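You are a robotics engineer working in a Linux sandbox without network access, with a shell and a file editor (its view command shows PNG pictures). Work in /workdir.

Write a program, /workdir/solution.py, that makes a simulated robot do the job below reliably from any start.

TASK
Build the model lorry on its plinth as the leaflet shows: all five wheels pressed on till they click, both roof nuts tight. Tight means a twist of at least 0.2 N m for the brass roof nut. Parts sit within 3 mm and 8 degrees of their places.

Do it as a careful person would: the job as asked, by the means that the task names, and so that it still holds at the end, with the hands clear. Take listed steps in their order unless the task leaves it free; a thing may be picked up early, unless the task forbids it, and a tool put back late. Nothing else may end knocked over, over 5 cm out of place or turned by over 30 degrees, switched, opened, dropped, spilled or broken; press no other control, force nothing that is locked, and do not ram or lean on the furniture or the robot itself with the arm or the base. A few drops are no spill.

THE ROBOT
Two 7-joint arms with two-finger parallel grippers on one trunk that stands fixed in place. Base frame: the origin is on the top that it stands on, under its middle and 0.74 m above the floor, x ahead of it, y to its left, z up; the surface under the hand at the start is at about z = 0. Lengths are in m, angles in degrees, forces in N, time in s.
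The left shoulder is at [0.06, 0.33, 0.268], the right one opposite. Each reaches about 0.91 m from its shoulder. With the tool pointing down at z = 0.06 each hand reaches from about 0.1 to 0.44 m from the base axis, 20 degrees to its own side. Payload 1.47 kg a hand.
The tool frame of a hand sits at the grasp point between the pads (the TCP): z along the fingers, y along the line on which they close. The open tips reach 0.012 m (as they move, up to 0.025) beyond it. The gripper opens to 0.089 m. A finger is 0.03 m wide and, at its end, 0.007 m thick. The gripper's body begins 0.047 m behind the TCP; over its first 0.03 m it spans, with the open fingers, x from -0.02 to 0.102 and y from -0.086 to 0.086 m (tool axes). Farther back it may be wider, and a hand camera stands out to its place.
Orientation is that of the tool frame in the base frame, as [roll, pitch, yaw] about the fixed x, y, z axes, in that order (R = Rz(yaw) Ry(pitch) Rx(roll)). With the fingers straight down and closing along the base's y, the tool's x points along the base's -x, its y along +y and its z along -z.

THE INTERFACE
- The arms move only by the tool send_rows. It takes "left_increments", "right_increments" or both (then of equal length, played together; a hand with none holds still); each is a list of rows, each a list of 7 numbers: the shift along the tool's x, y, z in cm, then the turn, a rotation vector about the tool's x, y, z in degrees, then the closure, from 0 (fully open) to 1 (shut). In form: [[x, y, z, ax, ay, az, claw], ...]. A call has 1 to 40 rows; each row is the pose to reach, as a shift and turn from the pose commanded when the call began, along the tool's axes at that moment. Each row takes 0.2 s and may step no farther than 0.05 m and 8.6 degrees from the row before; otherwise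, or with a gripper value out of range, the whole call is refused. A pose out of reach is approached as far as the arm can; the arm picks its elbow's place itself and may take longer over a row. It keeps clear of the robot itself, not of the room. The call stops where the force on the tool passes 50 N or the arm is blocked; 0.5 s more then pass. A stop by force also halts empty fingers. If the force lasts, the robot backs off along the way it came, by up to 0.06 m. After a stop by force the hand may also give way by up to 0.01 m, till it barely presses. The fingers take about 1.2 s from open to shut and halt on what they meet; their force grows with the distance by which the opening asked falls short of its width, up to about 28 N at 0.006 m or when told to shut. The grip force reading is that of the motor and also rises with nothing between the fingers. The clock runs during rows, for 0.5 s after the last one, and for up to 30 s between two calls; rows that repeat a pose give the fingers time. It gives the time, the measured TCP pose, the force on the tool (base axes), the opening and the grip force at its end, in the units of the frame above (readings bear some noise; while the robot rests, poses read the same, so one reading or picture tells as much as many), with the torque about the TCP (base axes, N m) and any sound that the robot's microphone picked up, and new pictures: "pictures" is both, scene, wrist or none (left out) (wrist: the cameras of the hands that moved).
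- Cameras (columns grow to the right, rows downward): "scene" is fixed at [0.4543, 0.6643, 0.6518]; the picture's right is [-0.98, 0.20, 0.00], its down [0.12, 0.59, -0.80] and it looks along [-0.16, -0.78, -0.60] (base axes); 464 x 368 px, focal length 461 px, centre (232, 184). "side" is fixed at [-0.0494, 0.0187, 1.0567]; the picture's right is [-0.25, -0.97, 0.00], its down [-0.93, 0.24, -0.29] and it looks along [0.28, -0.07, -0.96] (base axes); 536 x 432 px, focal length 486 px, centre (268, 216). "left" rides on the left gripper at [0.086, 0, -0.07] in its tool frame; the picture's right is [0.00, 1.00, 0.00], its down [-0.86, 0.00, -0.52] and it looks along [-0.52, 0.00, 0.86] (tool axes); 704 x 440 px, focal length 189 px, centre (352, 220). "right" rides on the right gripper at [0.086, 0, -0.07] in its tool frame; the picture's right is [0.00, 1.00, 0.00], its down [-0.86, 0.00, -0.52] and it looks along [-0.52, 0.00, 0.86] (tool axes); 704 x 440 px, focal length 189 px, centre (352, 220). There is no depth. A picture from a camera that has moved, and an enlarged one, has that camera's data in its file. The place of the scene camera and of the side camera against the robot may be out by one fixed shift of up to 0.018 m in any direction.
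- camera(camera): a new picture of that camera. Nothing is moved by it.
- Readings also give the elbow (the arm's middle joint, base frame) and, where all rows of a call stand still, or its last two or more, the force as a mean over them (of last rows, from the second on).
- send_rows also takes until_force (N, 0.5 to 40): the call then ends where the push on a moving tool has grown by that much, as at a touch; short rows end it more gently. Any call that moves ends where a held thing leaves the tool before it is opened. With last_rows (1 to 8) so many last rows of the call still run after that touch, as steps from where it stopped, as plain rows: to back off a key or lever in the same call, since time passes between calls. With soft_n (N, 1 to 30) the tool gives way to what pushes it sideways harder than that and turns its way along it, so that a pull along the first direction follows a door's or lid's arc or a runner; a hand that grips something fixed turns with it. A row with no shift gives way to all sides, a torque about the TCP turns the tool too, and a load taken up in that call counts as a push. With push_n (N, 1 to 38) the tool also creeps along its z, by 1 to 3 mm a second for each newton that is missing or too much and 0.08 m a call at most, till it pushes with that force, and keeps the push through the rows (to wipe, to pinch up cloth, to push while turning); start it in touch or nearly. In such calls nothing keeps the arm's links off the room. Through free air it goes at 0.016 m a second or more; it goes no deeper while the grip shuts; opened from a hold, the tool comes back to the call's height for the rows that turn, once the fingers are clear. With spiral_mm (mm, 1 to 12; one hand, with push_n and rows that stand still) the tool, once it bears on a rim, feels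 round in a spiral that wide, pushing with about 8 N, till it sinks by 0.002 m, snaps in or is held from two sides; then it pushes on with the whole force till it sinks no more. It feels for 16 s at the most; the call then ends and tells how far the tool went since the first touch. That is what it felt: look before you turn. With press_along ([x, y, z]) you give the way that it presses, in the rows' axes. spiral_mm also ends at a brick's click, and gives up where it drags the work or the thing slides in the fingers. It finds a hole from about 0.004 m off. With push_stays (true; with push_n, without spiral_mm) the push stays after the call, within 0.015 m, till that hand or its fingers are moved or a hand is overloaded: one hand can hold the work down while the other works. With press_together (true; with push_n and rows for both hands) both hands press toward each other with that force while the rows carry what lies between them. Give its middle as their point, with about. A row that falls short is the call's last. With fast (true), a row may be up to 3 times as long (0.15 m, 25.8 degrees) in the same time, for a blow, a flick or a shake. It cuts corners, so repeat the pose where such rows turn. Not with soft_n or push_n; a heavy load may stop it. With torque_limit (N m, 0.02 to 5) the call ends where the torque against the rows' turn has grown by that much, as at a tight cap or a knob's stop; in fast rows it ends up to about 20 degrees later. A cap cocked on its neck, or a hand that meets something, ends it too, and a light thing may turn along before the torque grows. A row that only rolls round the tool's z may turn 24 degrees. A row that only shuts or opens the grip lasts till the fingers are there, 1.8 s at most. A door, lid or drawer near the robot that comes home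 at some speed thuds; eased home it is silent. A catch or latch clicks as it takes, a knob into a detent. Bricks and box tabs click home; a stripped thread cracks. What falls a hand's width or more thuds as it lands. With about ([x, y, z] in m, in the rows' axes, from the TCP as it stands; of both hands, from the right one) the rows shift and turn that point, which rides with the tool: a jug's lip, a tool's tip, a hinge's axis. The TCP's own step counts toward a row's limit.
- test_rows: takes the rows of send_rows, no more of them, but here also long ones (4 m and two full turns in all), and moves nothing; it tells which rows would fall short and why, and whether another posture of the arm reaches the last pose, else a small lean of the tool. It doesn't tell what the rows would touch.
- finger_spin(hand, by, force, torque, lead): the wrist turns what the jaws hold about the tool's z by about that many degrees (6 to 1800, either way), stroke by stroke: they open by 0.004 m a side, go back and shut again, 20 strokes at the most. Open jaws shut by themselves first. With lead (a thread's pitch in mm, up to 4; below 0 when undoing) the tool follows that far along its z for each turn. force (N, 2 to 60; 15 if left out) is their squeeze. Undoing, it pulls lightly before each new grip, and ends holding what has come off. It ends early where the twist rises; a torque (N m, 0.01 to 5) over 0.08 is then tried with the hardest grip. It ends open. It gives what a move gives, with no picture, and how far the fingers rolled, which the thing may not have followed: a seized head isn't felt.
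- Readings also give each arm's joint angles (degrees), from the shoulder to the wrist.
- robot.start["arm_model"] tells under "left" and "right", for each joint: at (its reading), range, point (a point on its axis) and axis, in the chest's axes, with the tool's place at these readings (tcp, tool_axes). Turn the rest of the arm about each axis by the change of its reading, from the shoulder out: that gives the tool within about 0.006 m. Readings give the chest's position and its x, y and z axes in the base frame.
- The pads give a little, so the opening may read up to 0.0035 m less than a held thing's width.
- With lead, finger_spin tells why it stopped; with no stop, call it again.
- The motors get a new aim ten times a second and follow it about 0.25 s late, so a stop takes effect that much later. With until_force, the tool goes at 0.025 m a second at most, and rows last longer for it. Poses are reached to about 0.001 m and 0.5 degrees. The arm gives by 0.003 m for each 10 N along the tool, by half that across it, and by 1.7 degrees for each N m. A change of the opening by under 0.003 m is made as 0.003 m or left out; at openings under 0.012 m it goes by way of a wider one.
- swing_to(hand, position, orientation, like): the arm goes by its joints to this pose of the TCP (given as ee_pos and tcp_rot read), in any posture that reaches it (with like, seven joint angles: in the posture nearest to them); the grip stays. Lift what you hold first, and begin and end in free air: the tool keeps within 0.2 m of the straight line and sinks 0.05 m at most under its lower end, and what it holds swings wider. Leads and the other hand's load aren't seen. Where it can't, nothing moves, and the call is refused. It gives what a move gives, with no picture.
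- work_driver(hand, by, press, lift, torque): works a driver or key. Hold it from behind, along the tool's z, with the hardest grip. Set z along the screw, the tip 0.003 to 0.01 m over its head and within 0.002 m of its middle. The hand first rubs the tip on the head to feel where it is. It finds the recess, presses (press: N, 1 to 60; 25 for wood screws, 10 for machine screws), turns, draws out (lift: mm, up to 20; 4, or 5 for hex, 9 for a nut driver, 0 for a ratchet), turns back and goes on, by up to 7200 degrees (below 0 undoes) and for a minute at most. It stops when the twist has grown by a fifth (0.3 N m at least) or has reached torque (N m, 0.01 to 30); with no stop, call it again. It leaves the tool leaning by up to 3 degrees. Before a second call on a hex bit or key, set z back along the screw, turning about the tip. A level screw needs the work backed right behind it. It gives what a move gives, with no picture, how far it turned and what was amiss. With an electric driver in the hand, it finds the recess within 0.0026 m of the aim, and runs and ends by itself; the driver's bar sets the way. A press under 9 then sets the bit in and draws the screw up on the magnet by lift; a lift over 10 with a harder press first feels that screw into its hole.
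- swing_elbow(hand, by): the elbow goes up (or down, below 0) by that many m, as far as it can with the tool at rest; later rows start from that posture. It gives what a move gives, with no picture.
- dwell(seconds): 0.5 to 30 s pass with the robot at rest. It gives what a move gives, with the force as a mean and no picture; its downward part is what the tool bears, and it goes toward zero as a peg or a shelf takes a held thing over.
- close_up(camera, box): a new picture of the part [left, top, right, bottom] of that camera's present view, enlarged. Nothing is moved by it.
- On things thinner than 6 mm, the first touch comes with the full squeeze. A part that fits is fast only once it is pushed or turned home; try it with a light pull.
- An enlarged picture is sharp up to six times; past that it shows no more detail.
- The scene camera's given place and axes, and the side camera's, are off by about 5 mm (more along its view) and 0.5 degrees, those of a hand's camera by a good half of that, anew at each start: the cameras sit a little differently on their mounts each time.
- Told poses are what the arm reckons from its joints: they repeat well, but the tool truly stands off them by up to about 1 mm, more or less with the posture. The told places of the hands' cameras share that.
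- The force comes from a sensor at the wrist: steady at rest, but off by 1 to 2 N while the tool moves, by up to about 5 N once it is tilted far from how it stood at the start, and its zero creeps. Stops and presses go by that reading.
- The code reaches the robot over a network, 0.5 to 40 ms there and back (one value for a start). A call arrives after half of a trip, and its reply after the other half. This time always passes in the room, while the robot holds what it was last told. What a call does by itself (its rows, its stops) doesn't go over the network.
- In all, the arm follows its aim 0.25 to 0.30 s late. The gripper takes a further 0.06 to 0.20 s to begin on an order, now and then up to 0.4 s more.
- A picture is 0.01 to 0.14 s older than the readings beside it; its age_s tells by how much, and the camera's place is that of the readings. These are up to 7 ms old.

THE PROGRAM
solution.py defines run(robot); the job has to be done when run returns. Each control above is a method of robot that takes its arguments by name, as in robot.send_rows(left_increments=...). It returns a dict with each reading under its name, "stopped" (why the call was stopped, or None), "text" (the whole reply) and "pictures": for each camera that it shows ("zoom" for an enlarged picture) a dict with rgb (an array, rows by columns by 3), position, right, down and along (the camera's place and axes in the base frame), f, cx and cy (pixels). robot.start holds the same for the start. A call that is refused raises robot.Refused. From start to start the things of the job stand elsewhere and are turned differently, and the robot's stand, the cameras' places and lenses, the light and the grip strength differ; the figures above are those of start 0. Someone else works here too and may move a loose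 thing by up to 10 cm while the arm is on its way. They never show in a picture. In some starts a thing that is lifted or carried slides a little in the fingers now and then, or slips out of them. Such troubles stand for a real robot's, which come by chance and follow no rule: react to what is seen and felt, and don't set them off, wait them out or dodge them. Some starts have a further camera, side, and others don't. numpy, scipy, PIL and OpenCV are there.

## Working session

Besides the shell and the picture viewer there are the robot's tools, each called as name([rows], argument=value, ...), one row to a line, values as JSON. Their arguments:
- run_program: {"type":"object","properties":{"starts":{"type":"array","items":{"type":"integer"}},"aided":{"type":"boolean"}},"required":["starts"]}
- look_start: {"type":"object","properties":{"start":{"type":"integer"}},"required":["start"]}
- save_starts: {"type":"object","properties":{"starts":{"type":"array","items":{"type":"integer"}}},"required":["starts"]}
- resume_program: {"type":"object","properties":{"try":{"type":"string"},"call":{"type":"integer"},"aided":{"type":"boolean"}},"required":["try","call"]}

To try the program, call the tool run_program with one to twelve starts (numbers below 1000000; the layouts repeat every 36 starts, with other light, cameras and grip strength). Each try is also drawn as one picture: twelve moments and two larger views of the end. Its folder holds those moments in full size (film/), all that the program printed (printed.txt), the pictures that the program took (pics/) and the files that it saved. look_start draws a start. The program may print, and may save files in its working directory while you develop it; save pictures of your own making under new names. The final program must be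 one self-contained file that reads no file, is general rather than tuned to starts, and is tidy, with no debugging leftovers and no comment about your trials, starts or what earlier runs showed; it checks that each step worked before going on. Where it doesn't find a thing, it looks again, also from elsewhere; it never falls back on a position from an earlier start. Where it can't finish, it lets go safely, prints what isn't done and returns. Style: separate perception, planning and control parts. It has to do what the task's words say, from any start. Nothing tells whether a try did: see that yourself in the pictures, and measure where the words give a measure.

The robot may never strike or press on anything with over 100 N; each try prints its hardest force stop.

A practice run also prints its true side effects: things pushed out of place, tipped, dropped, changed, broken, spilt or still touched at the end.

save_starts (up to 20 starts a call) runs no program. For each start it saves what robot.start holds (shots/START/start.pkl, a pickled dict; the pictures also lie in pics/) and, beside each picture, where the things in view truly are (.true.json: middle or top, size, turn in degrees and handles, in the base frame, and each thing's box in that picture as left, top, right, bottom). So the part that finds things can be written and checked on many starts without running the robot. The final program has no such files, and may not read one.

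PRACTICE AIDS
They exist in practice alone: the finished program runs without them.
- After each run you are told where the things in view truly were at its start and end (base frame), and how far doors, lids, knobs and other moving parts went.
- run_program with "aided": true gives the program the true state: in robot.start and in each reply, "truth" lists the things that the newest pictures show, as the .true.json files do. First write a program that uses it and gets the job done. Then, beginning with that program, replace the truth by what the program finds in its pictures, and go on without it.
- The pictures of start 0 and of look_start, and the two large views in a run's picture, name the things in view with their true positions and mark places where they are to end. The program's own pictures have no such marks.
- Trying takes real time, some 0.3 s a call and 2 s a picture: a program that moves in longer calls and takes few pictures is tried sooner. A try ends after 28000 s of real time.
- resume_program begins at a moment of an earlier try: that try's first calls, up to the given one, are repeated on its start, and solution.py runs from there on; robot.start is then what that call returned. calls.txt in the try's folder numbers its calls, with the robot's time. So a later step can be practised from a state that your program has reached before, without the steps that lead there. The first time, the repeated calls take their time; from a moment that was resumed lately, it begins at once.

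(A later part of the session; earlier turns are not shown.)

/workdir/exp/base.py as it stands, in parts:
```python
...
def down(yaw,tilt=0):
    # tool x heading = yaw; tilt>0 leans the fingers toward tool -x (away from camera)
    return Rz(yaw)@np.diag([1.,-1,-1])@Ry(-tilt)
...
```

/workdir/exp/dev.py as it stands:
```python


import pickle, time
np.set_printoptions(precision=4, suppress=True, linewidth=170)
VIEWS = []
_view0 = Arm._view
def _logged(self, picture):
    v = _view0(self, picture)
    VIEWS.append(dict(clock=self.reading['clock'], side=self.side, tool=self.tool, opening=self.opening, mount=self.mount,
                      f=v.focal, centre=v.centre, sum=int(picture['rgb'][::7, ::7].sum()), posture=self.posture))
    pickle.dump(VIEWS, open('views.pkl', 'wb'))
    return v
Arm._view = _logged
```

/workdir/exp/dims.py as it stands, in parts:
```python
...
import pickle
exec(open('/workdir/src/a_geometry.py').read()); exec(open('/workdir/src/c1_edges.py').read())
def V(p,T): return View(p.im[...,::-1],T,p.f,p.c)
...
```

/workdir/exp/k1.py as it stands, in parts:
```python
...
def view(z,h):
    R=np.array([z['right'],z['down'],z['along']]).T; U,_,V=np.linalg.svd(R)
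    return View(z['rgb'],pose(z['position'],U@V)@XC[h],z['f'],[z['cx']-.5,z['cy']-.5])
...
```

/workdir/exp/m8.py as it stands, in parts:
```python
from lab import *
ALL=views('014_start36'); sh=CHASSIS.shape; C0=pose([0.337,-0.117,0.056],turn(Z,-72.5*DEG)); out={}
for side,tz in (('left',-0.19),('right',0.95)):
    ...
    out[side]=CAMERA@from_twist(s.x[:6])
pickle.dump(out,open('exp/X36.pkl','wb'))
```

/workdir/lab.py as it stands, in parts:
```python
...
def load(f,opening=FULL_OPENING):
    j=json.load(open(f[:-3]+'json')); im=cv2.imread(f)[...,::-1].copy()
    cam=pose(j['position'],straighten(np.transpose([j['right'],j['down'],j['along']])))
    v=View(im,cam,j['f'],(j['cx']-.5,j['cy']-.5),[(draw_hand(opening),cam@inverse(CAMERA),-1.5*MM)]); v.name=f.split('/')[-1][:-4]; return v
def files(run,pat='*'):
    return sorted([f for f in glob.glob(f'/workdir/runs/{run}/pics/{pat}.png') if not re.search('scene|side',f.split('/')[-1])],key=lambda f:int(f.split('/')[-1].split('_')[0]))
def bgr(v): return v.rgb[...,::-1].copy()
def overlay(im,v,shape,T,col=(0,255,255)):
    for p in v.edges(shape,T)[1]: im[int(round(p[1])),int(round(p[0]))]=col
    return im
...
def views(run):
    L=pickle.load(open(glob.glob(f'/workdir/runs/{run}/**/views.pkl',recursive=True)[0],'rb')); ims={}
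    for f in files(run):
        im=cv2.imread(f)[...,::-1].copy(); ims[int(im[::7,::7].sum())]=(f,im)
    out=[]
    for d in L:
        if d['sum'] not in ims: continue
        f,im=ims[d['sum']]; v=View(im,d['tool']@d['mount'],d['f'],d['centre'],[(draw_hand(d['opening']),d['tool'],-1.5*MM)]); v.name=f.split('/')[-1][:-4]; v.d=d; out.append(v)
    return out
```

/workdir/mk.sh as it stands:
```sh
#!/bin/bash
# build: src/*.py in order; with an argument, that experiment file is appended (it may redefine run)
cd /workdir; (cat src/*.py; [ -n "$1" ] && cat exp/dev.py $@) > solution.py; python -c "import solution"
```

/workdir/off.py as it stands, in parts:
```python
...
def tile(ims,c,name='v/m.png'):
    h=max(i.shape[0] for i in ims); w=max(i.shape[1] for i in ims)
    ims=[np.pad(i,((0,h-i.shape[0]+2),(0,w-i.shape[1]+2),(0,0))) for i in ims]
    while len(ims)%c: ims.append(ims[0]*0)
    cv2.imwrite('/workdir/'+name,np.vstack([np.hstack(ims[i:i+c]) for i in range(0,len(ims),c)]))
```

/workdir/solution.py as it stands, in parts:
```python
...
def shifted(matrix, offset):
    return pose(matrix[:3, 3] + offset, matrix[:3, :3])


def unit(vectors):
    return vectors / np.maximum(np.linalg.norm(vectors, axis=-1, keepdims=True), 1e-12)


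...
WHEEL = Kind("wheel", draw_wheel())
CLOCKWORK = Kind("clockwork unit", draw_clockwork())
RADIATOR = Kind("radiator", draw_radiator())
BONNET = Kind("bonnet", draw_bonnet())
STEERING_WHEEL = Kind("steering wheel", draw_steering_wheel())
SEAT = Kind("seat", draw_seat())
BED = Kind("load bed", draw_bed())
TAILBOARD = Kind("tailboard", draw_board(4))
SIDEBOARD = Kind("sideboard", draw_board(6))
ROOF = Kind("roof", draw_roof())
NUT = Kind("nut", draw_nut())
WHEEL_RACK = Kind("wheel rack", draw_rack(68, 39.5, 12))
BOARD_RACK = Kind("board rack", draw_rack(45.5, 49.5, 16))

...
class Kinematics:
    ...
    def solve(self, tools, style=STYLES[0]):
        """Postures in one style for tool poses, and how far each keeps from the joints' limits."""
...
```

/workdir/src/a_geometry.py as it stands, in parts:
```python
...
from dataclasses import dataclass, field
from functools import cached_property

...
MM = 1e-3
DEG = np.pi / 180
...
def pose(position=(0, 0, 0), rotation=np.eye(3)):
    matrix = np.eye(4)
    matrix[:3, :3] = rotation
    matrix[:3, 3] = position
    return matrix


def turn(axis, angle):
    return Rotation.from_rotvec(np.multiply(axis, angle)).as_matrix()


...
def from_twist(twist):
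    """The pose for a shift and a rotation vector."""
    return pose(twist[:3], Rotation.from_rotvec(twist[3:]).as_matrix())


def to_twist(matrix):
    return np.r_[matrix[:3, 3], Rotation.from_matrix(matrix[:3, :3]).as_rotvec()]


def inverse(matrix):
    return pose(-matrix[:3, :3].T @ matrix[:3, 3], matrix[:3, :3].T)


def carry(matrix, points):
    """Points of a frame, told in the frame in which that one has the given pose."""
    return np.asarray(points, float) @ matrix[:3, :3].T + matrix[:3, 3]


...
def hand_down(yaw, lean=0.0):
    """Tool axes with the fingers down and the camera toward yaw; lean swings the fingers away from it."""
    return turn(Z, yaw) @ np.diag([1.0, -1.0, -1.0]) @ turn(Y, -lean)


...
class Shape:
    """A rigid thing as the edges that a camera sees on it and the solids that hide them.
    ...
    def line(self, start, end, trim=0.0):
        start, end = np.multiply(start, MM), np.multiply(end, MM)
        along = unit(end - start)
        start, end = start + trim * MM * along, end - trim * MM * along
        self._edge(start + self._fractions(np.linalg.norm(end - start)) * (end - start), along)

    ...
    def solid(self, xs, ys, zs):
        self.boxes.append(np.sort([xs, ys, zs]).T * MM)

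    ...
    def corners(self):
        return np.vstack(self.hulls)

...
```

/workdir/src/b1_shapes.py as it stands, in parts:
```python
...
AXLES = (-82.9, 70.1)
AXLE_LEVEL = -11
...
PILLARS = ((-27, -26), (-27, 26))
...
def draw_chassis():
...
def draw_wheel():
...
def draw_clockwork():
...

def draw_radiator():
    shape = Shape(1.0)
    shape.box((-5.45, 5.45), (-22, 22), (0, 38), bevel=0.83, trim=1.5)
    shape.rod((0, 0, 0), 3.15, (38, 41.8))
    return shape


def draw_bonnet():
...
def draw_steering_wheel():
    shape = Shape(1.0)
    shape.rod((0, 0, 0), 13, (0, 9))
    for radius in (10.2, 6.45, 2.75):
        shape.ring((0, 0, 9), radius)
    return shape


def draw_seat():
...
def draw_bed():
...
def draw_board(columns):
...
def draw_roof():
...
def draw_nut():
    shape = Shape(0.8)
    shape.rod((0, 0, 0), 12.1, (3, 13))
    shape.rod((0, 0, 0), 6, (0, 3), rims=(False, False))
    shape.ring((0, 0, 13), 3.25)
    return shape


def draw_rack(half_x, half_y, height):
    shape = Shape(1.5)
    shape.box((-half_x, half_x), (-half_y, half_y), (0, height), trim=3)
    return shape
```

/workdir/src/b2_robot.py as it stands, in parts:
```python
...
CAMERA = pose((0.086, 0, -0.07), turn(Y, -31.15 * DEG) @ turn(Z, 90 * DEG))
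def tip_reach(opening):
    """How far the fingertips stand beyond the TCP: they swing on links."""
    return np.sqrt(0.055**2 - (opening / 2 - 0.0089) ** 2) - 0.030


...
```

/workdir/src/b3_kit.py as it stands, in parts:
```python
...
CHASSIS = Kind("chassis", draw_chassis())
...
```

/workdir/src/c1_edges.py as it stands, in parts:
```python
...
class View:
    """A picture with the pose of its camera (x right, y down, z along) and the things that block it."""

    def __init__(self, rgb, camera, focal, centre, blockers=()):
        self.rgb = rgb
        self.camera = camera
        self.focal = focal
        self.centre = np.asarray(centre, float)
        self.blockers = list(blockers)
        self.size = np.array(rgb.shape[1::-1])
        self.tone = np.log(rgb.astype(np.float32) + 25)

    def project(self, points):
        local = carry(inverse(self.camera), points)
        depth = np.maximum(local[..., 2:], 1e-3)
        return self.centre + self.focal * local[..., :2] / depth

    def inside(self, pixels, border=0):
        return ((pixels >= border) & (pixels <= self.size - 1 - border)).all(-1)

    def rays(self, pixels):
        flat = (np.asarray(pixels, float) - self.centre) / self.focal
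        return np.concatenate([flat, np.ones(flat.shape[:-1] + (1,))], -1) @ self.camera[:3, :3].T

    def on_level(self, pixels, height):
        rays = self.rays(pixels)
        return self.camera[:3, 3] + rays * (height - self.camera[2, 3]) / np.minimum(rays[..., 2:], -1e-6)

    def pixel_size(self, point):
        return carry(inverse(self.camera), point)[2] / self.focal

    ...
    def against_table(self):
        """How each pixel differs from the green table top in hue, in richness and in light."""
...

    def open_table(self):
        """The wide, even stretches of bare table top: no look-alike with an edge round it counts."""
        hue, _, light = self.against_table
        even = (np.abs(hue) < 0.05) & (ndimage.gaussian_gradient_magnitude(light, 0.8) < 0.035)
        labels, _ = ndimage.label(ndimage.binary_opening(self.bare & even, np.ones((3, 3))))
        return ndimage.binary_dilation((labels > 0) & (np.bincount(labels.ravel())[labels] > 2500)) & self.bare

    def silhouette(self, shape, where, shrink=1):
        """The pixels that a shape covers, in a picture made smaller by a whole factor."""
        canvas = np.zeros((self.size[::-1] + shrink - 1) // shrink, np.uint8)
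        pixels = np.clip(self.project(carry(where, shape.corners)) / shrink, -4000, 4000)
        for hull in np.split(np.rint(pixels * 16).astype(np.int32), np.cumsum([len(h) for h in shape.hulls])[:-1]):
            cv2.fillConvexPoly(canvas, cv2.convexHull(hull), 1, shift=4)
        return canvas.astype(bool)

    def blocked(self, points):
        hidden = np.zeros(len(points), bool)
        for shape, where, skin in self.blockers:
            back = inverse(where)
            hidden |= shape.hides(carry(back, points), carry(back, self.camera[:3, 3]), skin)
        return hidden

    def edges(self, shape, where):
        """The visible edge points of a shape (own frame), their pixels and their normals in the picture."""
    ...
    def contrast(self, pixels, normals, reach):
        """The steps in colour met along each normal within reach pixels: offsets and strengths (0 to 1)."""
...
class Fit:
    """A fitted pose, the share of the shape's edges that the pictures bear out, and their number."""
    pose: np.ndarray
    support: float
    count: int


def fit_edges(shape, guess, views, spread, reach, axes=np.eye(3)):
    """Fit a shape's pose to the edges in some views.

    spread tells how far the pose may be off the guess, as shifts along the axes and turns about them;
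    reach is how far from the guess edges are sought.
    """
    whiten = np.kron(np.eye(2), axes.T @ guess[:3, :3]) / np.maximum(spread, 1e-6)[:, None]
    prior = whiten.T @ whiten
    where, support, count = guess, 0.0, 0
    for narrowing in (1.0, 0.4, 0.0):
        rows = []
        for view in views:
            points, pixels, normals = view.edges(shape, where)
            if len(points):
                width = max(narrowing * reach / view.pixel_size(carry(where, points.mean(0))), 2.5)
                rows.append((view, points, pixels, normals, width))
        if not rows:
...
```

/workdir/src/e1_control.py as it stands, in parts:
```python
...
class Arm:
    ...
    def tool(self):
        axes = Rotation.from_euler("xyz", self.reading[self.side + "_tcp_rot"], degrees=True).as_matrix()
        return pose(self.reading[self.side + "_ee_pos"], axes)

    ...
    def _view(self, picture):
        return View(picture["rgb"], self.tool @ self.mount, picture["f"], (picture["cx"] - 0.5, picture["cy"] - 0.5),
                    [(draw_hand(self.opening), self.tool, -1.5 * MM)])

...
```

```bash
cd /workdir && cat > exp/m9.py <<'EOF'
from lab import *
ALL=views('014_start36'); M=pickle.load(open('exp/X36.pkl','rb'))
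V=[v for s in M for v in [v for v in ALL if v.d['side']==s][:2]]
par=dict(a=14.3,d=1.0,b=15.,t=7.,c=8.,u=13.5,e=0.4)
def fingers(w,a,d,b,t,c,u,e):
    h,tip=w/2/MM,tip_reach(w)/MM; s=Shape(0.4937)
    for y in (-1,1):
        s.line((-10,y*h,tip-d),(10,y*h,tip-d)); s.line((-a,y*h,tip-5),(-a,y*h,tip-28))
        s.line((b,y*(h+t),tip-2.5),(b,y*(h+t),tip-11)); s.line((b,y*(h+3),tip-e),(b,y*(h+6),tip-e))
        s.line((c,y*(h+u),tip-12),(c,y*(h+u),tip-22))
    return s
for v in V: v.camera=M['left'] if v.d['side']=='left' else CAMERA; v.blockers=[]
names=list(par); x=np.r_[[par[k] for k in names],np.zeros(12)]
TT=lambda x,v: from_twist(x[-12:].reshape(2,6)[int(v.d['side']=='right')]/1000)
for reach in (25,14,8,5,3,3):
    D=[]
    for v in V:
        w=v.d['opening']; s=fingers(w,*x[:-12]); P,px,n=v.edges(s,TT(x,v)); idx=[np.flatnonzero((s.points==p).all(1))[0] for p in P]
        o,st=v.contrast(px,n,reach); b=(st*np.exp(-.5*(o/reach)**2)).argmax(1); i=np.arange(len(b)); D.append((v,w,idx,px+n*o[i,b][:,None],n,st[i,b]))
    def res(y):
        r=[((v.project(carry(TT(y,v),fingers(w,*y[:-12]).points)[idx])-q)*n).sum(1)*st for v,w,idx,q,n,st in D]
        return np.r_[np.concatenate(r),(y[-12:].reshape(2,6)*[[3,3,3,.6,.6,.6],[.1,.1,.1,.1,.1,.1]]).ravel()]
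    s=least_squares(res,x,loss='soft_l1',f_scale=max(.3,reach/8)); x=s.x
print(dict(zip(names,x.round(2).tolist())),x[-12:].reshape(2,6),np.median(np.abs(s.fun)))
for v in V:
    T=np.eye(4); v.camera=CAMERA
    for r in (5,2,1): f=fit_edges(fingers(v.d['opening'],*x[:-12]),T,[v],np.array([3e-3]*3+[.004]*3),r*MM); T=f.pose
    print(v.d['opening'],to_twist(T)*1000,to_twist(M[v.d['side']]@inverse(CAMERA)@T)*1000,round(f.support,2))
    v.camera=inverse(T)@CAMERA
tile([overlay((255*(bgr(v)/255)**.55).astype(np.uint8),v,fingers(v.d['opening'],*x[:-12]),np.eye(4),(0,0,255)) for v in V[1::2]],2)
# check on the chassis
for side in M:
    W=[v for v in ALL if v.d['side']==side]; mount=W[1].camera
    for v in W[2:]:
        v.camera=v.d['tool']@mount; T=pose([0.337,-0.117,0.056],turn(Z,-72.5*DEG))
        for r in (4,2): f=fit_edges(CHASSIS.shape,T,[v],np.array([3e-3]*3+[.01]*3),r*MM); T=f.pose
        print(side,(T[:3,3]*1000).round(2),(to_twist(T)[3:]/DEG).round(2),round(f.support,2))
EOF
python -m exp.m9
```

```text
{'a': 14.51, 'd': 0.98, 'b': 16.15, 't': 6.83, 'c': 7.94, 'u': 13.92, 'e': 2.44} [[-0.003   0.0419 -0.0028  1.7192  0.0433 -0.7343]
 [ 3.9892 -2.8475 -0.4966 -0.1686 -2.7904  2.0487]] 0.10986393967989821
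0.0888 [-0.3333 -0.3184 -0.1992 -2.698   2.8902  0.8553] [ 0.0083  0.043  -0.0165  1.6398 -0.7467 -0.9057] 0.98
0.0499 [-0.2823 -0.3167 -0.2099 -2.1372  2.7852  1.2913] [ 0.0594  0.0446 -0.027   2.1996 -0.8531 -0.469 ] 0.98
0.0888 [-0.2049 -1.1091  2.8197  0.6315  0.7237 -1.5211] [ -2.9756   1.0776   4.7035  -2.9381   4.7866 -10.2587] 0.47
0.0499 [ 4.022  -2.8661 -0.5887 -0.4369  0.0529  1.7337] [ 1.2218 -0.7284  1.2844 -4.0028  4.1263 -7.0006] 0.98
left [ 337.12 -116.63   55.95] [  0.    -0.16 -72.39] 0.79
left [ 337.07 -116.26   55.84] [  0.09   0.07 -72.36] 0.85
left [ 336.82 -116.05   55.53] [ -0.04   0.05 -72.5 ] 0.84
left [ 336.41 -116.4    55.55] [  0.06   0.18 -72.48] 0.81
left [ 336.48 -116.36   55.75] [ -0.15   0.07 -72.37] 0.88
left [ 336.83 -116.42   56.36] [ -0.13   0.04 -72.41] 0.8
left [ 337.25 -116.98   56.48] [ -0.01  -0.18 -72.33] 0.82
left [ 336.94 -116.49   56.39] [  0.12   0.09 -72.46] 0.84
left [ 336.96 -116.39   56.09] [  0.01   0.33 -72.34] 0.69
right [ 337.79 -116.5    56.46] [  0.22   0.08 -72.66] 0.84
right [ 337.79 -116.92   55.82] [  0.04   0.03 -72.68] 0.8
right [ 337.79 -116.34   56.7 ] [  0.45  -0.1  -72.63] 0.8
right [ 337.61 -116.42   55.72] [  0.26  -0.01 -72.68] 0.86
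right [ 338.05 -116.69   56.5 ] [  0.35  -0.2  -72.63] 0.81
right [ 337.85 -116.46   56.43] [  0.27   0.   -72.69] 0.77
right [ 337.6  -116.14   56.63] [  0.25   0.02 -72.55] 0.82
right [ 338.08 -116.02   56.75] [  0.38  -0.03 -72.54] 0.86
right [ 337.56 -116.73   55.99] [  0.42   0.15 -72.69] 0.74
```

```bash
cd /workdir && python - <<'EOF'
s=open('src/a_geometry.py').read()
s=s.replace("from functools import cached_property","from functools import cached_property, lru_cache")
s+='''

class Group(Shape):
    """Several shapes that stand at given poses, taken as one."""

    def __init__(self, members):
        super().__init__()
        self.members = members

    @cached_property
    def hulls(self):
        return [carry(where, hull) for shape, where in self.members for hull in shape.hulls]

    def outline(self, eye):
        drawn = [(shape.outline(carry(inverse(where), eye)), where) for shape, where in self.members]
        return (np.vstack([carry(where, points) for (points, _), where in drawn]),
                np.vstack([tangents @ where[:3, :3].T for (_, tangents), where in drawn]))

    def hides(self, points, eye, skin=0.15 * MM):
        return np.any([shape.hides(carry(inverse(where), points), carry(inverse(where), eye), skin)
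                       for shape, where in self.members], 0)
'''
open('src/a_geometry.py','w').write(s)
EOF
cat > src/b2_robot.py <<'EOF'


# ======================================================================================
# The robot's build
# ======================================================================================

FULL_OPENING = 88.7 * MM
PAD = 15 * MM
CAMERA = pose((0.086, 0, -0.07), turn(Y, -31.15 * DEG) @ turn(Z, 90 * DEG))

# Balls (x, y, z, radius) that cover the hand, in its own frame, and the pole between the arms.
HAND_BALLS = MM * np.array([
    (0, 0, 0, 30), (0, -38, -25, 22), (0, 38, -25, 22), (0, -58, -65, 22), (0, 58, -65, 22), (4, -22, -80, 38),
    (4, 22, -80, 38), (-35, 0, -100, 28), (0, 0, -125, 50), (0, 0, -180, 45), (0, 0, -240, 48), (88, 0, -80, 27)])
POLE_BALLS = MM * np.array([(0, 0, 0, 55), (0, 0, 55, 35), (-55, 0, 100, 45), (5, 0, 100, 45)]
                           + [(-0.235 * rise, 0, 100 + rise, 35) for rise in range(50, 900, 50)])


def tip_reach(opening):
    """How far the fingertips stand beyond the TCP: they swing on links."""
    return np.sqrt(0.055**2 - (opening / 2 - 0.0089) ** 2) - 0.030


@lru_cache(maxsize=None)
def draw_hand(opening, with_camera=False):
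    half, tip = opening / 2 / MM, tip_reach(opening) / MM
    shape = Shape()
    for side in (-1, 1):
        shape.solid((-15, 15), (side * half, side * (half + 7)), (tip - 38, tip))
        shape.solid((-8, 8), (side * half, side * (half + 14)), (tip - 40, tip - 8))
        shape.solid((-13.5, 13.5), (side * half, side * (half + 19)), (tip - 52, tip - 38))
        shape.solid((-9, 9), (0, side * (54 + 0.72 * half)), (-90, tip - 62))
        shape.solid((-9, 9), (side * half, side * (half + 40)), (tip - 66, tip - 46))
    shape.solid((-22, 30), (-52, 52), (-150, -47))
    shape.solid((-55, 38), (-38, 38), (-200, -78))
    if with_camera:
        shape.solid((68, 108), (-17, 17), (-100, -62))
    return shape


def draw_finger_edges(opening):
    """The edges of the fingers that the hand's own camera sees sharply."""
    half, tip = opening / 2 / MM, tip_reach(opening) / MM
    shape = Shape(0.5)
    for side in (-1, 1):
        shape.line((-10, side * half, tip - 1), (10, side * half, tip - 1))
        shape.line((-14.5, side * half, tip - 5), (-14.5, side * half, tip - 28))
        shape.line((16.15, side * (half + 6.83), tip - 2.5), (16.15, side * (half + 6.83), tip - 11))
        shape.line((16.15, side * (half + 3), tip - 2.45), (16.15, side * (half + 6), tip - 2.45))
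        shape.line((7.95, side * (half + 13.92), tip - 12), (7.95, side * (half + 13.92), tip - 22))
    return shape
EOF
cat > src/b3_kit.py <<'EOF'


# ======================================================================================
# The parts and the leaflet's steps
# ======================================================================================

@dataclass(eq=False)
class Grasp:
    """The tool's pose in a part's frame, and the width that the fingers close on."""
    tool: np.ndarray
    width: float


@dataclass(eq=False)
class Kind:
    """A sort of thing.

    turns counts the turns about its z that leave it as it was. Each pinch is a point that the fingertips
    come down to, the axis along which they close and the width there (mm). slots are what it comes with.
    """
    name: str
    shape: Shape
    turns: int = 1
    pinches: tuple = ()
    slots: tuple = ()
    brass: bool = False

    @cached_property
    def twins(self):
        return [pose(rotation=turn(Z, 2 * np.pi * index / self.turns)) for index in range(self.turns)]

    @cached_property
    def upright(self):
        return pose(-self.shape.corners[:, 2].min() * Z)

    def grasps(self, lean):
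        """The grasps with the hand leaning so far about the closing axis; the pads' low corners do the holding."""
        inset = min(PAD, 2 * MM / max(abs(np.tan(lean)), 1e-6))
        for (point, axis, width), flip in itertools.product(self.pinches, (0, np.pi)):
            yaw = flip + axis[0] * np.pi / 2
            axes, low = hand_down(yaw, lean), 1 if lean >= 0 else -1
            corner = np.multiply(point, MM) + low * inset * turn(Z, yaw) @ X
            yield Grasp(pose(corner - axes @ [low * PAD, 0, tip_reach(width * MM)], axes), width * MM)


CHASSIS = Kind("chassis", draw_chassis())
WHEEL = Kind("wheel", draw_wheel(), 2, (((0, 7.5, -7), X, 43.3), ((0, 0, -7), X, 43.3)))
CLOCKWORK = Kind("clockwork unit", draw_clockwork(), 2, (((0, 0, 6), Y, 33.8),))
RADIATOR = Kind("radiator", draw_radiator(), 2, (((0, 0, 14), Y, 44), ((0, 0, 27), X, 10.9)), brass=True)
BONNET = Kind("bonnet", draw_bonnet(), 2, (((0, 0, 13), Y, 40),))
STEERING_WHEEL = Kind("steering wheel", draw_steering_wheel(), 24, (((0, 0, 2), X, 26),))
SEAT = Kind("seat", draw_seat(), 1, (((8, 0, 8), Y, 38), ((8.5, 0, 22), X, 6.9)))
BED = Kind("load bed", draw_bed(), 1, (((-29, 0, 3), Y, 56.9), ((42, 0, 3), Y, 56.9)))
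TAILBOARD = Kind("tailboard", draw_board(4), 2, (((0, 0, 8), Y, 6.6), ((10, 0, 8), Y, 6.6)))
SIDEBOARD = Kind("sideboard", draw_board(6), 2, (((0, 0, 8), Y, 1.5), ((10, 0, 8), Y, 1.5)))
ROOF = Kind("roof", draw_roof(), 2, (((0, 0, 2.5), Y, 56),))
NUT = Kind("nut", draw_nut(), 24, (((0, 0, 4), X, 24.2),), brass=True)
WHEEL_RACK = Kind("wheel rack", draw_rack(68, 39.5, 12),
                  slots=tuple((WHEEL, (x, y, 25.5)) for x in (-38, 38) for y in (-23, 23)))
BOARD_RACK = Kind("board rack", draw_rack(45.5, 49.5, 16),
                  slots=((SIDEBOARD, (0, -36, 16)), (SIDEBOARD, (0, 0, 16)), (TAILBOARD, (0, 36, 16))))
KIT = (CHASSIS, WHEEL_RACK, BOARD_RACK, CLOCKWORK, RADIATOR, BONNET, STEERING_WHEEL, SEAT, BED, ROOF, NUT, NUT)


@dataclass(eq=False)
class Step:
    """A part's place on what bears it, and how far out along an axis it first meets its pins (mm)."""
    kind: Kind
    place: tuple
    entry: float
    yaw: float = 0.0
    axis: tuple = (0, 0, 1)
    bearer: Kind = CHASSIS

    @property
    def seat(self):
        return pose(np.multiply(self.place, MM), turn(Z, self.yaw))


LEAFLET = (
    *(Step(WHEEL, (x, side * 41.4, AXLE_LEVEL), 14, axis=(0, side, 0)) for x in AXLES for side in (-1, 1)),
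    Step(CLOCKWORK, (-83, 0, 0), 10),
    Step(RADIATOR, (-109.5, 0, 0), 10),
    Step(BONNET, (-83, 0, 0), 42),
    Step(STEERING_WHEEL, (-44, 0, 32), 9),
    Step(SEAT, (-8.1, 0, 0), 10),
    Step(BED, (63.5, 0, 0), 10),
    Step(TAILBOARD, (44, 0, 11.9), 10, 90 * DEG, bearer=BED),
    *(Step(SIDEBOARD, (-6, side * 23, 11.9), 10, bearer=BED) for side in (-1, 1)),
    Step(ROOF, (-27, 0, 57.3), 12, 90 * DEG),
    *(Step(NUT, (x, y, 67.3), 10) for x, y in PILLARS),
)


class Thing:
    """One thing of the kit. Its place is told from what bears it, or from the base; None while it is lost."""

    def __init__(self, kind):
        self.kind = kind
        self.place = None
        self.bearer = None
        self.load = []
        for content, spot in kind.slots:
            Thing(content).put(pose(np.multiply(spot, MM)), self)

    def put(self, place, bearer=None):
        if self.bearer:
            self.bearer.load.remove(self)
        if bearer:
            bearer.load.append(self)
        self.place, self.bearer = place, bearer

    @property
    def root(self):
        return self.bearer.root if self.bearer else self

    @property
    def family(self):
        return [self] + [member for thing in self.load for member in thing.family]

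    @property
    def pose(self):
        return self.bearer.pose @ self.place if self.bearer else self.place

    @pose.setter
    def pose(self, where):
        self.place = inverse(self.bearer.pose) @ where if self.bearer else where

    @property
    def middle(self):
        return carry(self.pose, self.kind.shape.middle)

    @property
    def whole(self):
        """Its shape with all that it bears."""
        return Group([(self.kind.shape, np.eye(4))] + [(thing.whole, thing.place) for thing in self.load])
EOF
./mk.sh; python - <<'EOF'
from lab import *
for l in (0,30,-30):
  for g in list(BONNET.grasps(l*DEG))[:1]:
    c=carry(g.tool,[[x*PAD,0,tip_reach(g.width)] for x in(-1,1)]); print(l,c*1000,g.tool[:3,2])
EOF
```

```text
0 [[-15.   0.  13.]
 [ 15.   0.  13.]] [ 0.  0. -1.]
30 [[-22.5167   0.      28.    ]
 [  3.4641   0.      13.    ]] [-0.5    0.    -0.866]
-30 [[-3.4641  0.     13.    ]
 [22.5167  0.     28.    ]] [ 0.5    0.    -0.866]
```

```bash
cd /workdir && python - <<'EOF'
s=open('src/c1_edges.py').read()
s=s.replace('''def fit_edges(shape, guess, views, spread, reach, axes=np.eye(3)):
    """Fit a shape's pose to the edges in some views.

    spread tells how far the pose may be off the guess, as shifts along the axes and turns about them;
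    reach is how far from the guess edges are sought.
    """''','''def fit_edges(view, shape, guess, spread, reach, axes=np.eye(3), start=None):
    """Fit a shape's pose to the edges in a view.

    spread tells how far the pose may be off the guess, as shifts along the axes and turns about them;
    reach is how far edges are sought from the start, which is the guess unless another is given.
    """''')
a=s.index("    where, support, count = guess, 0.0, 0"); 
s=s[:a]+'''    where = guess if start is None else start
    for narrowing in (1.0, 0.4, 0.0):
        points, pixels, normals = view.edges(shape, where)
        if len(points) < 12:
            return Fit(guess, 0.0)
        width = np.clip(narrowing * reach / view.pixel_size(carry(where, points.mean(0))), 2.5, 80)
        offsets, strengths = view.contrast(pixels, normals, int(width) + 1)
        moved = [view.project(carry(where @ from_twist(step), points)) for step in 1e-5 * np.eye(6)]
        slopes = ((np.array(moved) - pixels) * normals).sum(2).T / 1e-5
        so_far, step, index = to_twist(inverse(guess) @ where), np.zeros(6), np.arange(len(slopes))
        for sigma in np.maximum(width * np.geomspace(0.6, 0.25, 8), 0.8):
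            votes = strengths * np.exp(-0.5 * ((offsets - (slopes @ step)[:, None]) / sigma) ** 2)
            best = votes.argmax(1)
            pull = slopes.T * votes[index, best] / (2 * sigma) ** 2
            step = np.linalg.solve(pull @ slopes + prior, pull @ offsets[index, best] - prior @ so_far)
        where = where @ from_twist(step)
    return Fit(where, float(votes.max(1).mean()))


def track(view, shape, guess, spread, axes=np.eye(3), reach=3 * MM, enough=0.7):
    """The best fit near a guess; unless the first one is good enough, others are begun round about."""
    best = fit_edges(view, shape, guess, spread, reach, axes)
    for angle in np.arange(6) * np.pi / 3:
        if best.support < enough:
            offset = axes @ np.clip(1.3 * reach * turn(Z, angle) @ X, -2 * spread[:3], 2 * spread[:3])
            other = fit_edges(view, shape, guess, spread, reach, axes, shifted(guess, offset))
            best = max(best, other, key=lambda fit: fit.support)
    again = fit_edges(view, shape, guess, spread, MM, axes, best.pose)
    return again if again.support > 0.9 * best.support else best


def find_mount(view, tool, opening):
    """How the camera truly sits on the hand, from where it sees the fingers."""
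    spread = np.array([4 * MM, 4 * MM, 4 * MM, 0.2 * DEG, 0.2 * DEG, 0.2 * DEG])
    view.blockers = []
    fit = track(view, draw_finger_edges(opening), tool, spread, tool[:3, :3], 3.5 * MM, enough=0.9)
    return Fit(inverse(fit.pose) @ view.camera, fit.support)
'''
s=s.replace('''    """A fitted pose, the share of the shape's edges that the pictures bear out, and their number."""
    pose: np.ndarray
    support: float
    count: int
''','''    """A fitted pose and the share of the shape's edges that the picture bears out."""
    pose: np.ndarray
    support: float
''')
s=s.replace('''    def open_table(self):''','''    @cached_property
    def filled(self):
        """Which pixels show anything but the table top, small holes in things included."""
        return ndimage.binary_fill_holes(~self.bare)

    def brassy(self, mask):
        return np.mean((self.against_table[0][mask] < -0.2) | (self.rgb[mask].min(1) > 225))

    def open_table(self):''')
s=s.replace('''    def blocked(self, points):''','''    def covered(self, drawn, margin):
        """The pixels that some shapes cover or come near to."""
        mask = np.zeros(self.size[::-1], np.uint8)
        for shape, where in drawn:
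            width = 1 + 2 * int(np.ceil(margin / max(self.pixel_size(where[:3, 3]), 0.15 * MM)))
            mask |= cv2.dilate(self.silhouette(shape, where).astype(np.uint8), np.ones((width, width), np.uint8))
        return mask > 0

    def missing(self, shape, where):
        """The share of a shape's silhouette in which the bare table top shows instead."""
        width = 1 + 2 * int(np.ceil(1.5 * MM / max(self.pixel_size(where[:3, 3]), 0.15 * MM)))
        inner = cv2.erode(self.silhouette(shape, where).astype(np.uint8), np.ones((width, width), np.uint8)) > 0
        return np.count_nonzero(inner & ~self.filled) / max(np.count_nonzero(inner), 1)

    def blocked(self, points):''')
open('src/c1_edges.py','w').write(s)
EOF
cat > src/c2_search.py <<'EOF'


ON_TABLE = np.array([5 * MM, 5 * MM, 0.5 * MM, 0.1 * DEG, 0.1 * DEG, 8 * DEG])


def find_patches(view, hidden):
    """The patches in a view that stand out from the table top and are not hidden by something known."""
    labels, _ = ndimage.label(ndimage.binary_opening(~view.bare & ~hidden, np.ones((3, 3))))
    sizes = np.bincount(labels.ravel())
    return [labels == label for label in np.flatnonzero(sizes >= 16) if label]


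def centroid(mask):
    moments = cv2.moments(mask.astype(np.uint8))
    return np.array([moments["m10"], moments["m01"]]) / max(moments["m00"], 1)


def overlap(first, second):
    return np.count_nonzero(first & second) / max(np.count_nonzero(first | second), 1)


def match_outline(view, patch, hidden, shape, rest, shrink=3):
    """The places and turns on the table at which a shape, resting in a given way, covers a patch best."""
    small, seen = patch[::shrink, ::shrink], ~hidden[::shrink, ::shrink]
    middle = carry(rest, shape.middle)
    spot = view.on_level(centroid(patch), middle[2])
    yaws = np.linspace(0, 2 * np.pi, int(np.clip(shape.radius / MM, 24, 90)), endpoint=False)
    poses, scores = [], []
    for yaw in yaws:
        where = pose(spot, turn(Z, yaw)) @ pose(-middle) @ rest
        drawn = view.silhouette(shape, where, shrink) & seen
        if not 0.3 < drawn.sum() / max(small.sum(), 1) < 3:
            return []
        poses.append(shifted(where, spot - view.on_level(centroid(drawn) * shrink, middle[2])))
        scores.append(overlap(view.silhouette(shape, poses[-1], shrink) & seen, small))
    scores = np.array(scores)
    peaks = (scores >= ndimage.maximum_filter1d(scores, len(yaws) // 8, mode="wrap")) & (scores > 0.55)
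    return [poses[index] for index in np.argsort(-scores) if peaks[index]][:4]


def recognise(view, patch, hidden, shape, rests):
    """The pose at which a shape explains a patch best, scored by its edges and by its silhouette."""
    best = Fit(np.eye(4), 0.0)
    for rest in rests:
        for guess in match_outline(view, patch, hidden, shape, rest):
            fit = track(view, shape, guess, ON_TABLE, reach=max(4 * MM, 0.06 * shape.radius), enough=0)
            drawn = view.silhouette(shape, fit.pose)
            shown = np.mean(view.inside(view.project(carry(fit.pose, shape.corners))))
            score = fit.support * overlap(drawn & ~hidden, patch) ** 2
            if score > best.support and min(shown, np.mean(~hidden[drawn])) > 0.7:
                best = Fit(fit.pose, score)
    return best
EOF
cat > src/c3_room.py <<'EOF'


class Room:
    """What stands round the kit, as a map of heights that every glimpse of bare table cuts down."""

    CELL = 0.0125
    CORNER = np.array([-0.45, -1.25, 0.0])
    CELLS = (120, 184, 72)
    TALLEST = 0.28

    def __init__(self):
        self.spots = self.CORNER + np.moveaxis(np.indices(self.CELLS[:2] + (1,)), 0, -1)[:, :, 0] * self.CELL
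        self.heights = np.full(self.CELLS[:2], self.TALLEST)
        self.field = None

    def carve(self, view, free):
        """Lower the map under every ray that ends on one of the free pixels."""
        for level in np.arange(0, self.TALLEST, self.CELL):
            points = self.spots + level * Z
            seen = cv2.remap(free.astype(np.uint8), view.project(points).astype(np.float32), None, cv2.INTER_NEAREST)
            seen = (seen > 0) & (unit(points - view.camera[:3, 3])[..., 2] < -0.4)
            self.heights[seen] = np.minimum(self.heights[seen], level)

    def clear(self, points, margin):
        """Take off the map a thing that is known better, given points all over it."""
        outline = cv2.convexHull(np.rint((points - self.CORNER)[:, 1::-1] / self.CELL).astype(np.int32))
        footprint = cv2.fillConvexPoly(np.zeros(self.CELLS[:2], np.uint8), outline, 1)
        self.heights[ndimage.distance_transform_edt(footprint == 0) * self.CELL <= margin] = 0

    def top(self):
        """The table top's cells, and those behind it where the robot stands; beyond them are the walls."""
        labels, _ = ndimage.label(self.heights == 0)
        sizes = np.bincount(labels.ravel())
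        cells = np.argwhere((labels > 0) & (sizes[labels] > 60))
        cells = np.vstack([cells, cells * [0, 1]])[:, ::-1].astype(np.int32)
        return cv2.fillConvexPoly(np.zeros(self.CELLS[:2], np.uint8), cv2.convexHull(cells), 1) > 0

    def settle(self):
        heights = np.where(self.top(), ndimage.grey_opening(self.heights, 2), np.inf)
        solid = np.arange(self.CELLS[2]) * self.CELL < heights[..., None] - 1e-6
        self.field = (ndimage.distance_transform_edt(~solid) - 0.5) * self.CELL

    def clearance(self, points):
        if self.field is None:
            return np.full(points.shape[:-1], 1.0)
        cells = np.moveaxis((points - self.CORNER) / self.CELL, -1, 0)
        return ndimage.map_coordinates(self.field, cells, order=1, mode="nearest")
EOF
cat > src/c4_bench.py <<'EOF'


class Bench:
    """All that is known of the kit and of the room."""

    def __init__(self):
        self.things = [member for kind in KIT for member in Thing(kind).family]
        self.room = Room()

    def all(self, kind):
        return [thing for thing in self.things if thing.kind is kind]

    @property
    def lost(self):
        return [thing for thing in self.things if thing.place is None]

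    @property
    def placed(self):
        return [thing for thing in self.things if thing.root.place is not None]

    def drawn(self, without=None):
        return [(thing.kind.shape, thing.pose) for thing in self.placed if thing is not without]

    def surface(self, near, without=None):
        """Points all over the things within a hand's size of a point."""
        points = np.vstack([np.zeros((0, 3))] + [carry(where, shape.surface) for shape, where in self.drawn(without)
                                                 if np.linalg.norm(where[:3, 3] - near) < 0.16 + shape.radius])
        return points[np.linalg.norm(points - near, axis=1) < 0.16]

    def _stage(self, view, thing):
        """Tell a view what may hide a thing from it."""
        view.blockers = [(*view.hand, -1.5 * MM)] + [
            (shape, where, 0.5 * MM) for shape, where in self.drawn(thing)
            if np.linalg.norm(where[:3, 3] - thing.pose[:3, 3]) < 0.06 + shape.radius + thing.kind.shape.radius]

    def measure(self, view, thing, spread, axes=np.eye(3)):
        """Bring a thing's pose up to date from a view. Tells whether it was found near where it was taken to be."""
        self._stage(view, thing)
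        fit = track(view, thing.kind.shape, thing.pose, spread, axes)
        missing = view.missing(thing.kind.shape, fit.pose)
        trace("measure", thing, fit, missing)
        if fit.support < 0.4 or missing > 0.1:
            return False
        thing.pose = fit.pose
        return True

    def forget_moved(self, view):
        for thing in self.placed:
            if thing.bearer is None and view.missing(thing.whole, thing.pose) > 0.3:
                thing.put(None)

    def strangers(self, view):
        """For each patch of a wide view that may be a part not yet known, points on the table that frame it."""
        frames = []
        for patch in find_patches(view, view.covered(self.drawn() + [view.hand], 4 * MM)):
            pixels = np.argwhere(patch)[:, ::-1]
            middle, size = (pixels.min(0) + pixels.max(0)) / 2, np.ptp(pixels, axis=0)
            spot = view.on_level(middle, 0.01)
            extent = size.max() * view.pixel_size(spot)
            if 0.012 < extent < 0.45 and unit(spot - view.camera[:3, 3])[2] < -0.45 and view.inside(pixels, 1).all():
                frames.append(view.camera[:3, 3] + view.rays(middle + np.outer([-1, 1], 0.62 * size + 5)))
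        return frames

    def identify(self, view):
        """Give a place to each lost thing that a close view shows."""
        view.blockers = [(*view.hand, -1.5 * MM)]
        hidden = view.covered(self.drawn() + [view.hand], 3 * MM)
        for patch in find_patches(view, hidden):
            patch = ndimage.binary_fill_holes(patch)
            if patch.sum() * view.pixel_size(view.on_level(centroid(patch), 0)) ** 2 < (12 * MM) ** 2:
                continue
            wanted = {thing.kind: thing for thing in self.lost
                      if thing.kind.shape.radius > 25 * MM or thing.kind.brass == (view.brassy(patch) > 0.35)}
            fits = {thing: recognise(view, patch, hidden, thing.whole, [kind.upright]) for kind, thing in wanted.items()}
            best = max(fits, key=lambda thing: fits[thing].support, default=None)
            trace("identify", fits)
            if best and fits[best].support > 0.36:
                best.put(fits[best].pose)

    def map_room(self, view):
        self.room.carve(view, view.open_table() | view.covered(self.drawn(), 5 * MM) & ~view.covered([view.hand], 0))
        for thing in self.placed:
            if thing.bearer is None:
                self.room.clear(carry(thing.pose, thing.whole.corners), 0.025)


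def trace(*details):
    pass
EOF
python - <<'EOF'
s=open('/workdir/src/c1_edges.py').read()
s=s.replace('''    """A picture with the pose of its camera (x right, y down, z along) and the things that block it."""

    def __init__(self, rgb, camera, focal, centre, blockers=()):''','''    """A picture with the pose of its camera (x right, y down, z along), the hand in it and what blocks it."""

    def __init__(self, rgb, camera, focal, centre, hand):''').replace("        self.blockers = list(blockers)\n","        self.hand = hand\n        self.blockers = []\n")
open('/workdir/src/c1_edges.py','w').write(s)
s=open('/workdir/lab.py').read()
s=s.replace("[(draw_hand(opening),cam@inverse(CAMERA),-1.5*MM)]","(draw_hand(opening),cam@inverse(CAMERA))").replace("[(draw_hand(d['opening']),d['tool'],-1.5*MM)]","(draw_hand(d['opening']),d['tool'])")
open('/workdir/lab.py','w').write(s)
s=open('/workdir/src/e1_control.py').read()
s=s.replace("[(draw_hand(self.opening), self.tool, -1.5 * MM)]","(draw_hand(self.opening), self.tool)")
open('/workdir/src/e1_control.py','w').write(s)
EOF
./mk.sh; cat > exp/m11.py <<'EOF'
from lab import *
import solution
def tr(tag,*a):
    if tag=='identify':
        r=sorted(((round(f.support,2),t.kind.name) for t,f in a[0].items()),reverse=True)[:2]; print('   ',r)
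solution.trace=tr
for st in map(int,sys.argv[1:]):
    b=Bench(); t0=time.time(); V=[load(f) for f in files(f'012_start{st}')[2:]]
    for v in V:
        print(v.name,len(b.strangers(v)) if 'zoom' not in v.name else '')
        if 'zoom' in v.name: b.identify(v)
    print(st,'lost',[t.kind.name for t in b.lost],round(time.time()-t0,1))
EOF
python -m exp.m11 9
```

```text
004_right 8
005_zoom 
    [(np.float64(0.13), 'nut'), (np.float64(0.09), 'radiator')]
    [(np.float64(0.15), 'board rack'), (np.float64(0.08), 'wheel rack')]
    [(np.float64(0.1), 'load bed'), (np.float64(0.06), 'wheel rack')]
006_zoom 
    [(np.float64(0.08), 'seat'), (np.float64(0.08), 'clockwork unit')]
    [(np.float64(0.1), 'roof'), (np.float64(0.05), 'load bed')]
    [(np.float64(0.68), 'clockwork unit'), (np.float64(0.2), 'seat')]
008_right 15
009_zoom 
    [(np.float64(0.05), 'wheel rack'), (0.0, 'seat')]
    [(np.float64(0.09), 'load bed'), (np.float64(0.05), 'wheel rack')]
010_zoom 
    [(0.0, 'wheel rack'), (0.0, 'steering wheel')]
    [(np.float64(0.7), 'roof'), (np.float64(0.04), 'load bed')]
    [(0.0, 'wheel rack'), (0.0, 'seat')]
    [(np.float64(0.81), 'bonnet'), (np.float64(0.06), 'seat')]
015_left 13
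016_zoom 
    [(0.0, 'wheel rack'), (0.0, 'seat')]
    [(0.0, 'wheel rack'), (0.0, 'steering wheel')]
    [(0.0, 'wheel rack'), (0.0, 'steering wheel')]
017_zoom 
    [(np.float64(0.03), 'wheel rack'), (0.0, 'steering wheel')]
    [(0.0, 'wheel rack'), (0.0, 'seat')]
    [(0.0, 'wheel rack'), (0.0, 'steering wheel')]
    [(0.0, 'wheel rack'), (0.0, 'steering wheel')]
    [(0.0, 'wheel rack'), (0.0, 'steering wheel')]
019_left 14
020_zoom 
    [(np.float64(0.05), 'load bed'), (0.0, 'wheel rack')]
    [(0.0, 'wheel rack'), (0.0, 'steering wheel')]
021_zoom 
    [(np.float64(0.07), 'radiator'), (0.0, 'wheel rack')]
    [(0.0, 'wheel rack'), (0.0, 'seat')]
    [(np.float64(0.63), 'steering wheel'), (0.0, 'wheel rack')]
    [(np.float64(0.1), 'board rack'), (np.float64(0.09), 'wheel rack')]
    [(0.0, 'wheel rack'), (0.0, 'seat')]
    [(0.0, 'wheel rack'), (0.0, 'seat')]
9 lost ['chassis', 'wheel rack', 'board rack', 'radiator', 'seat', 'load bed', 'nut', 'nut'] 15.5
```

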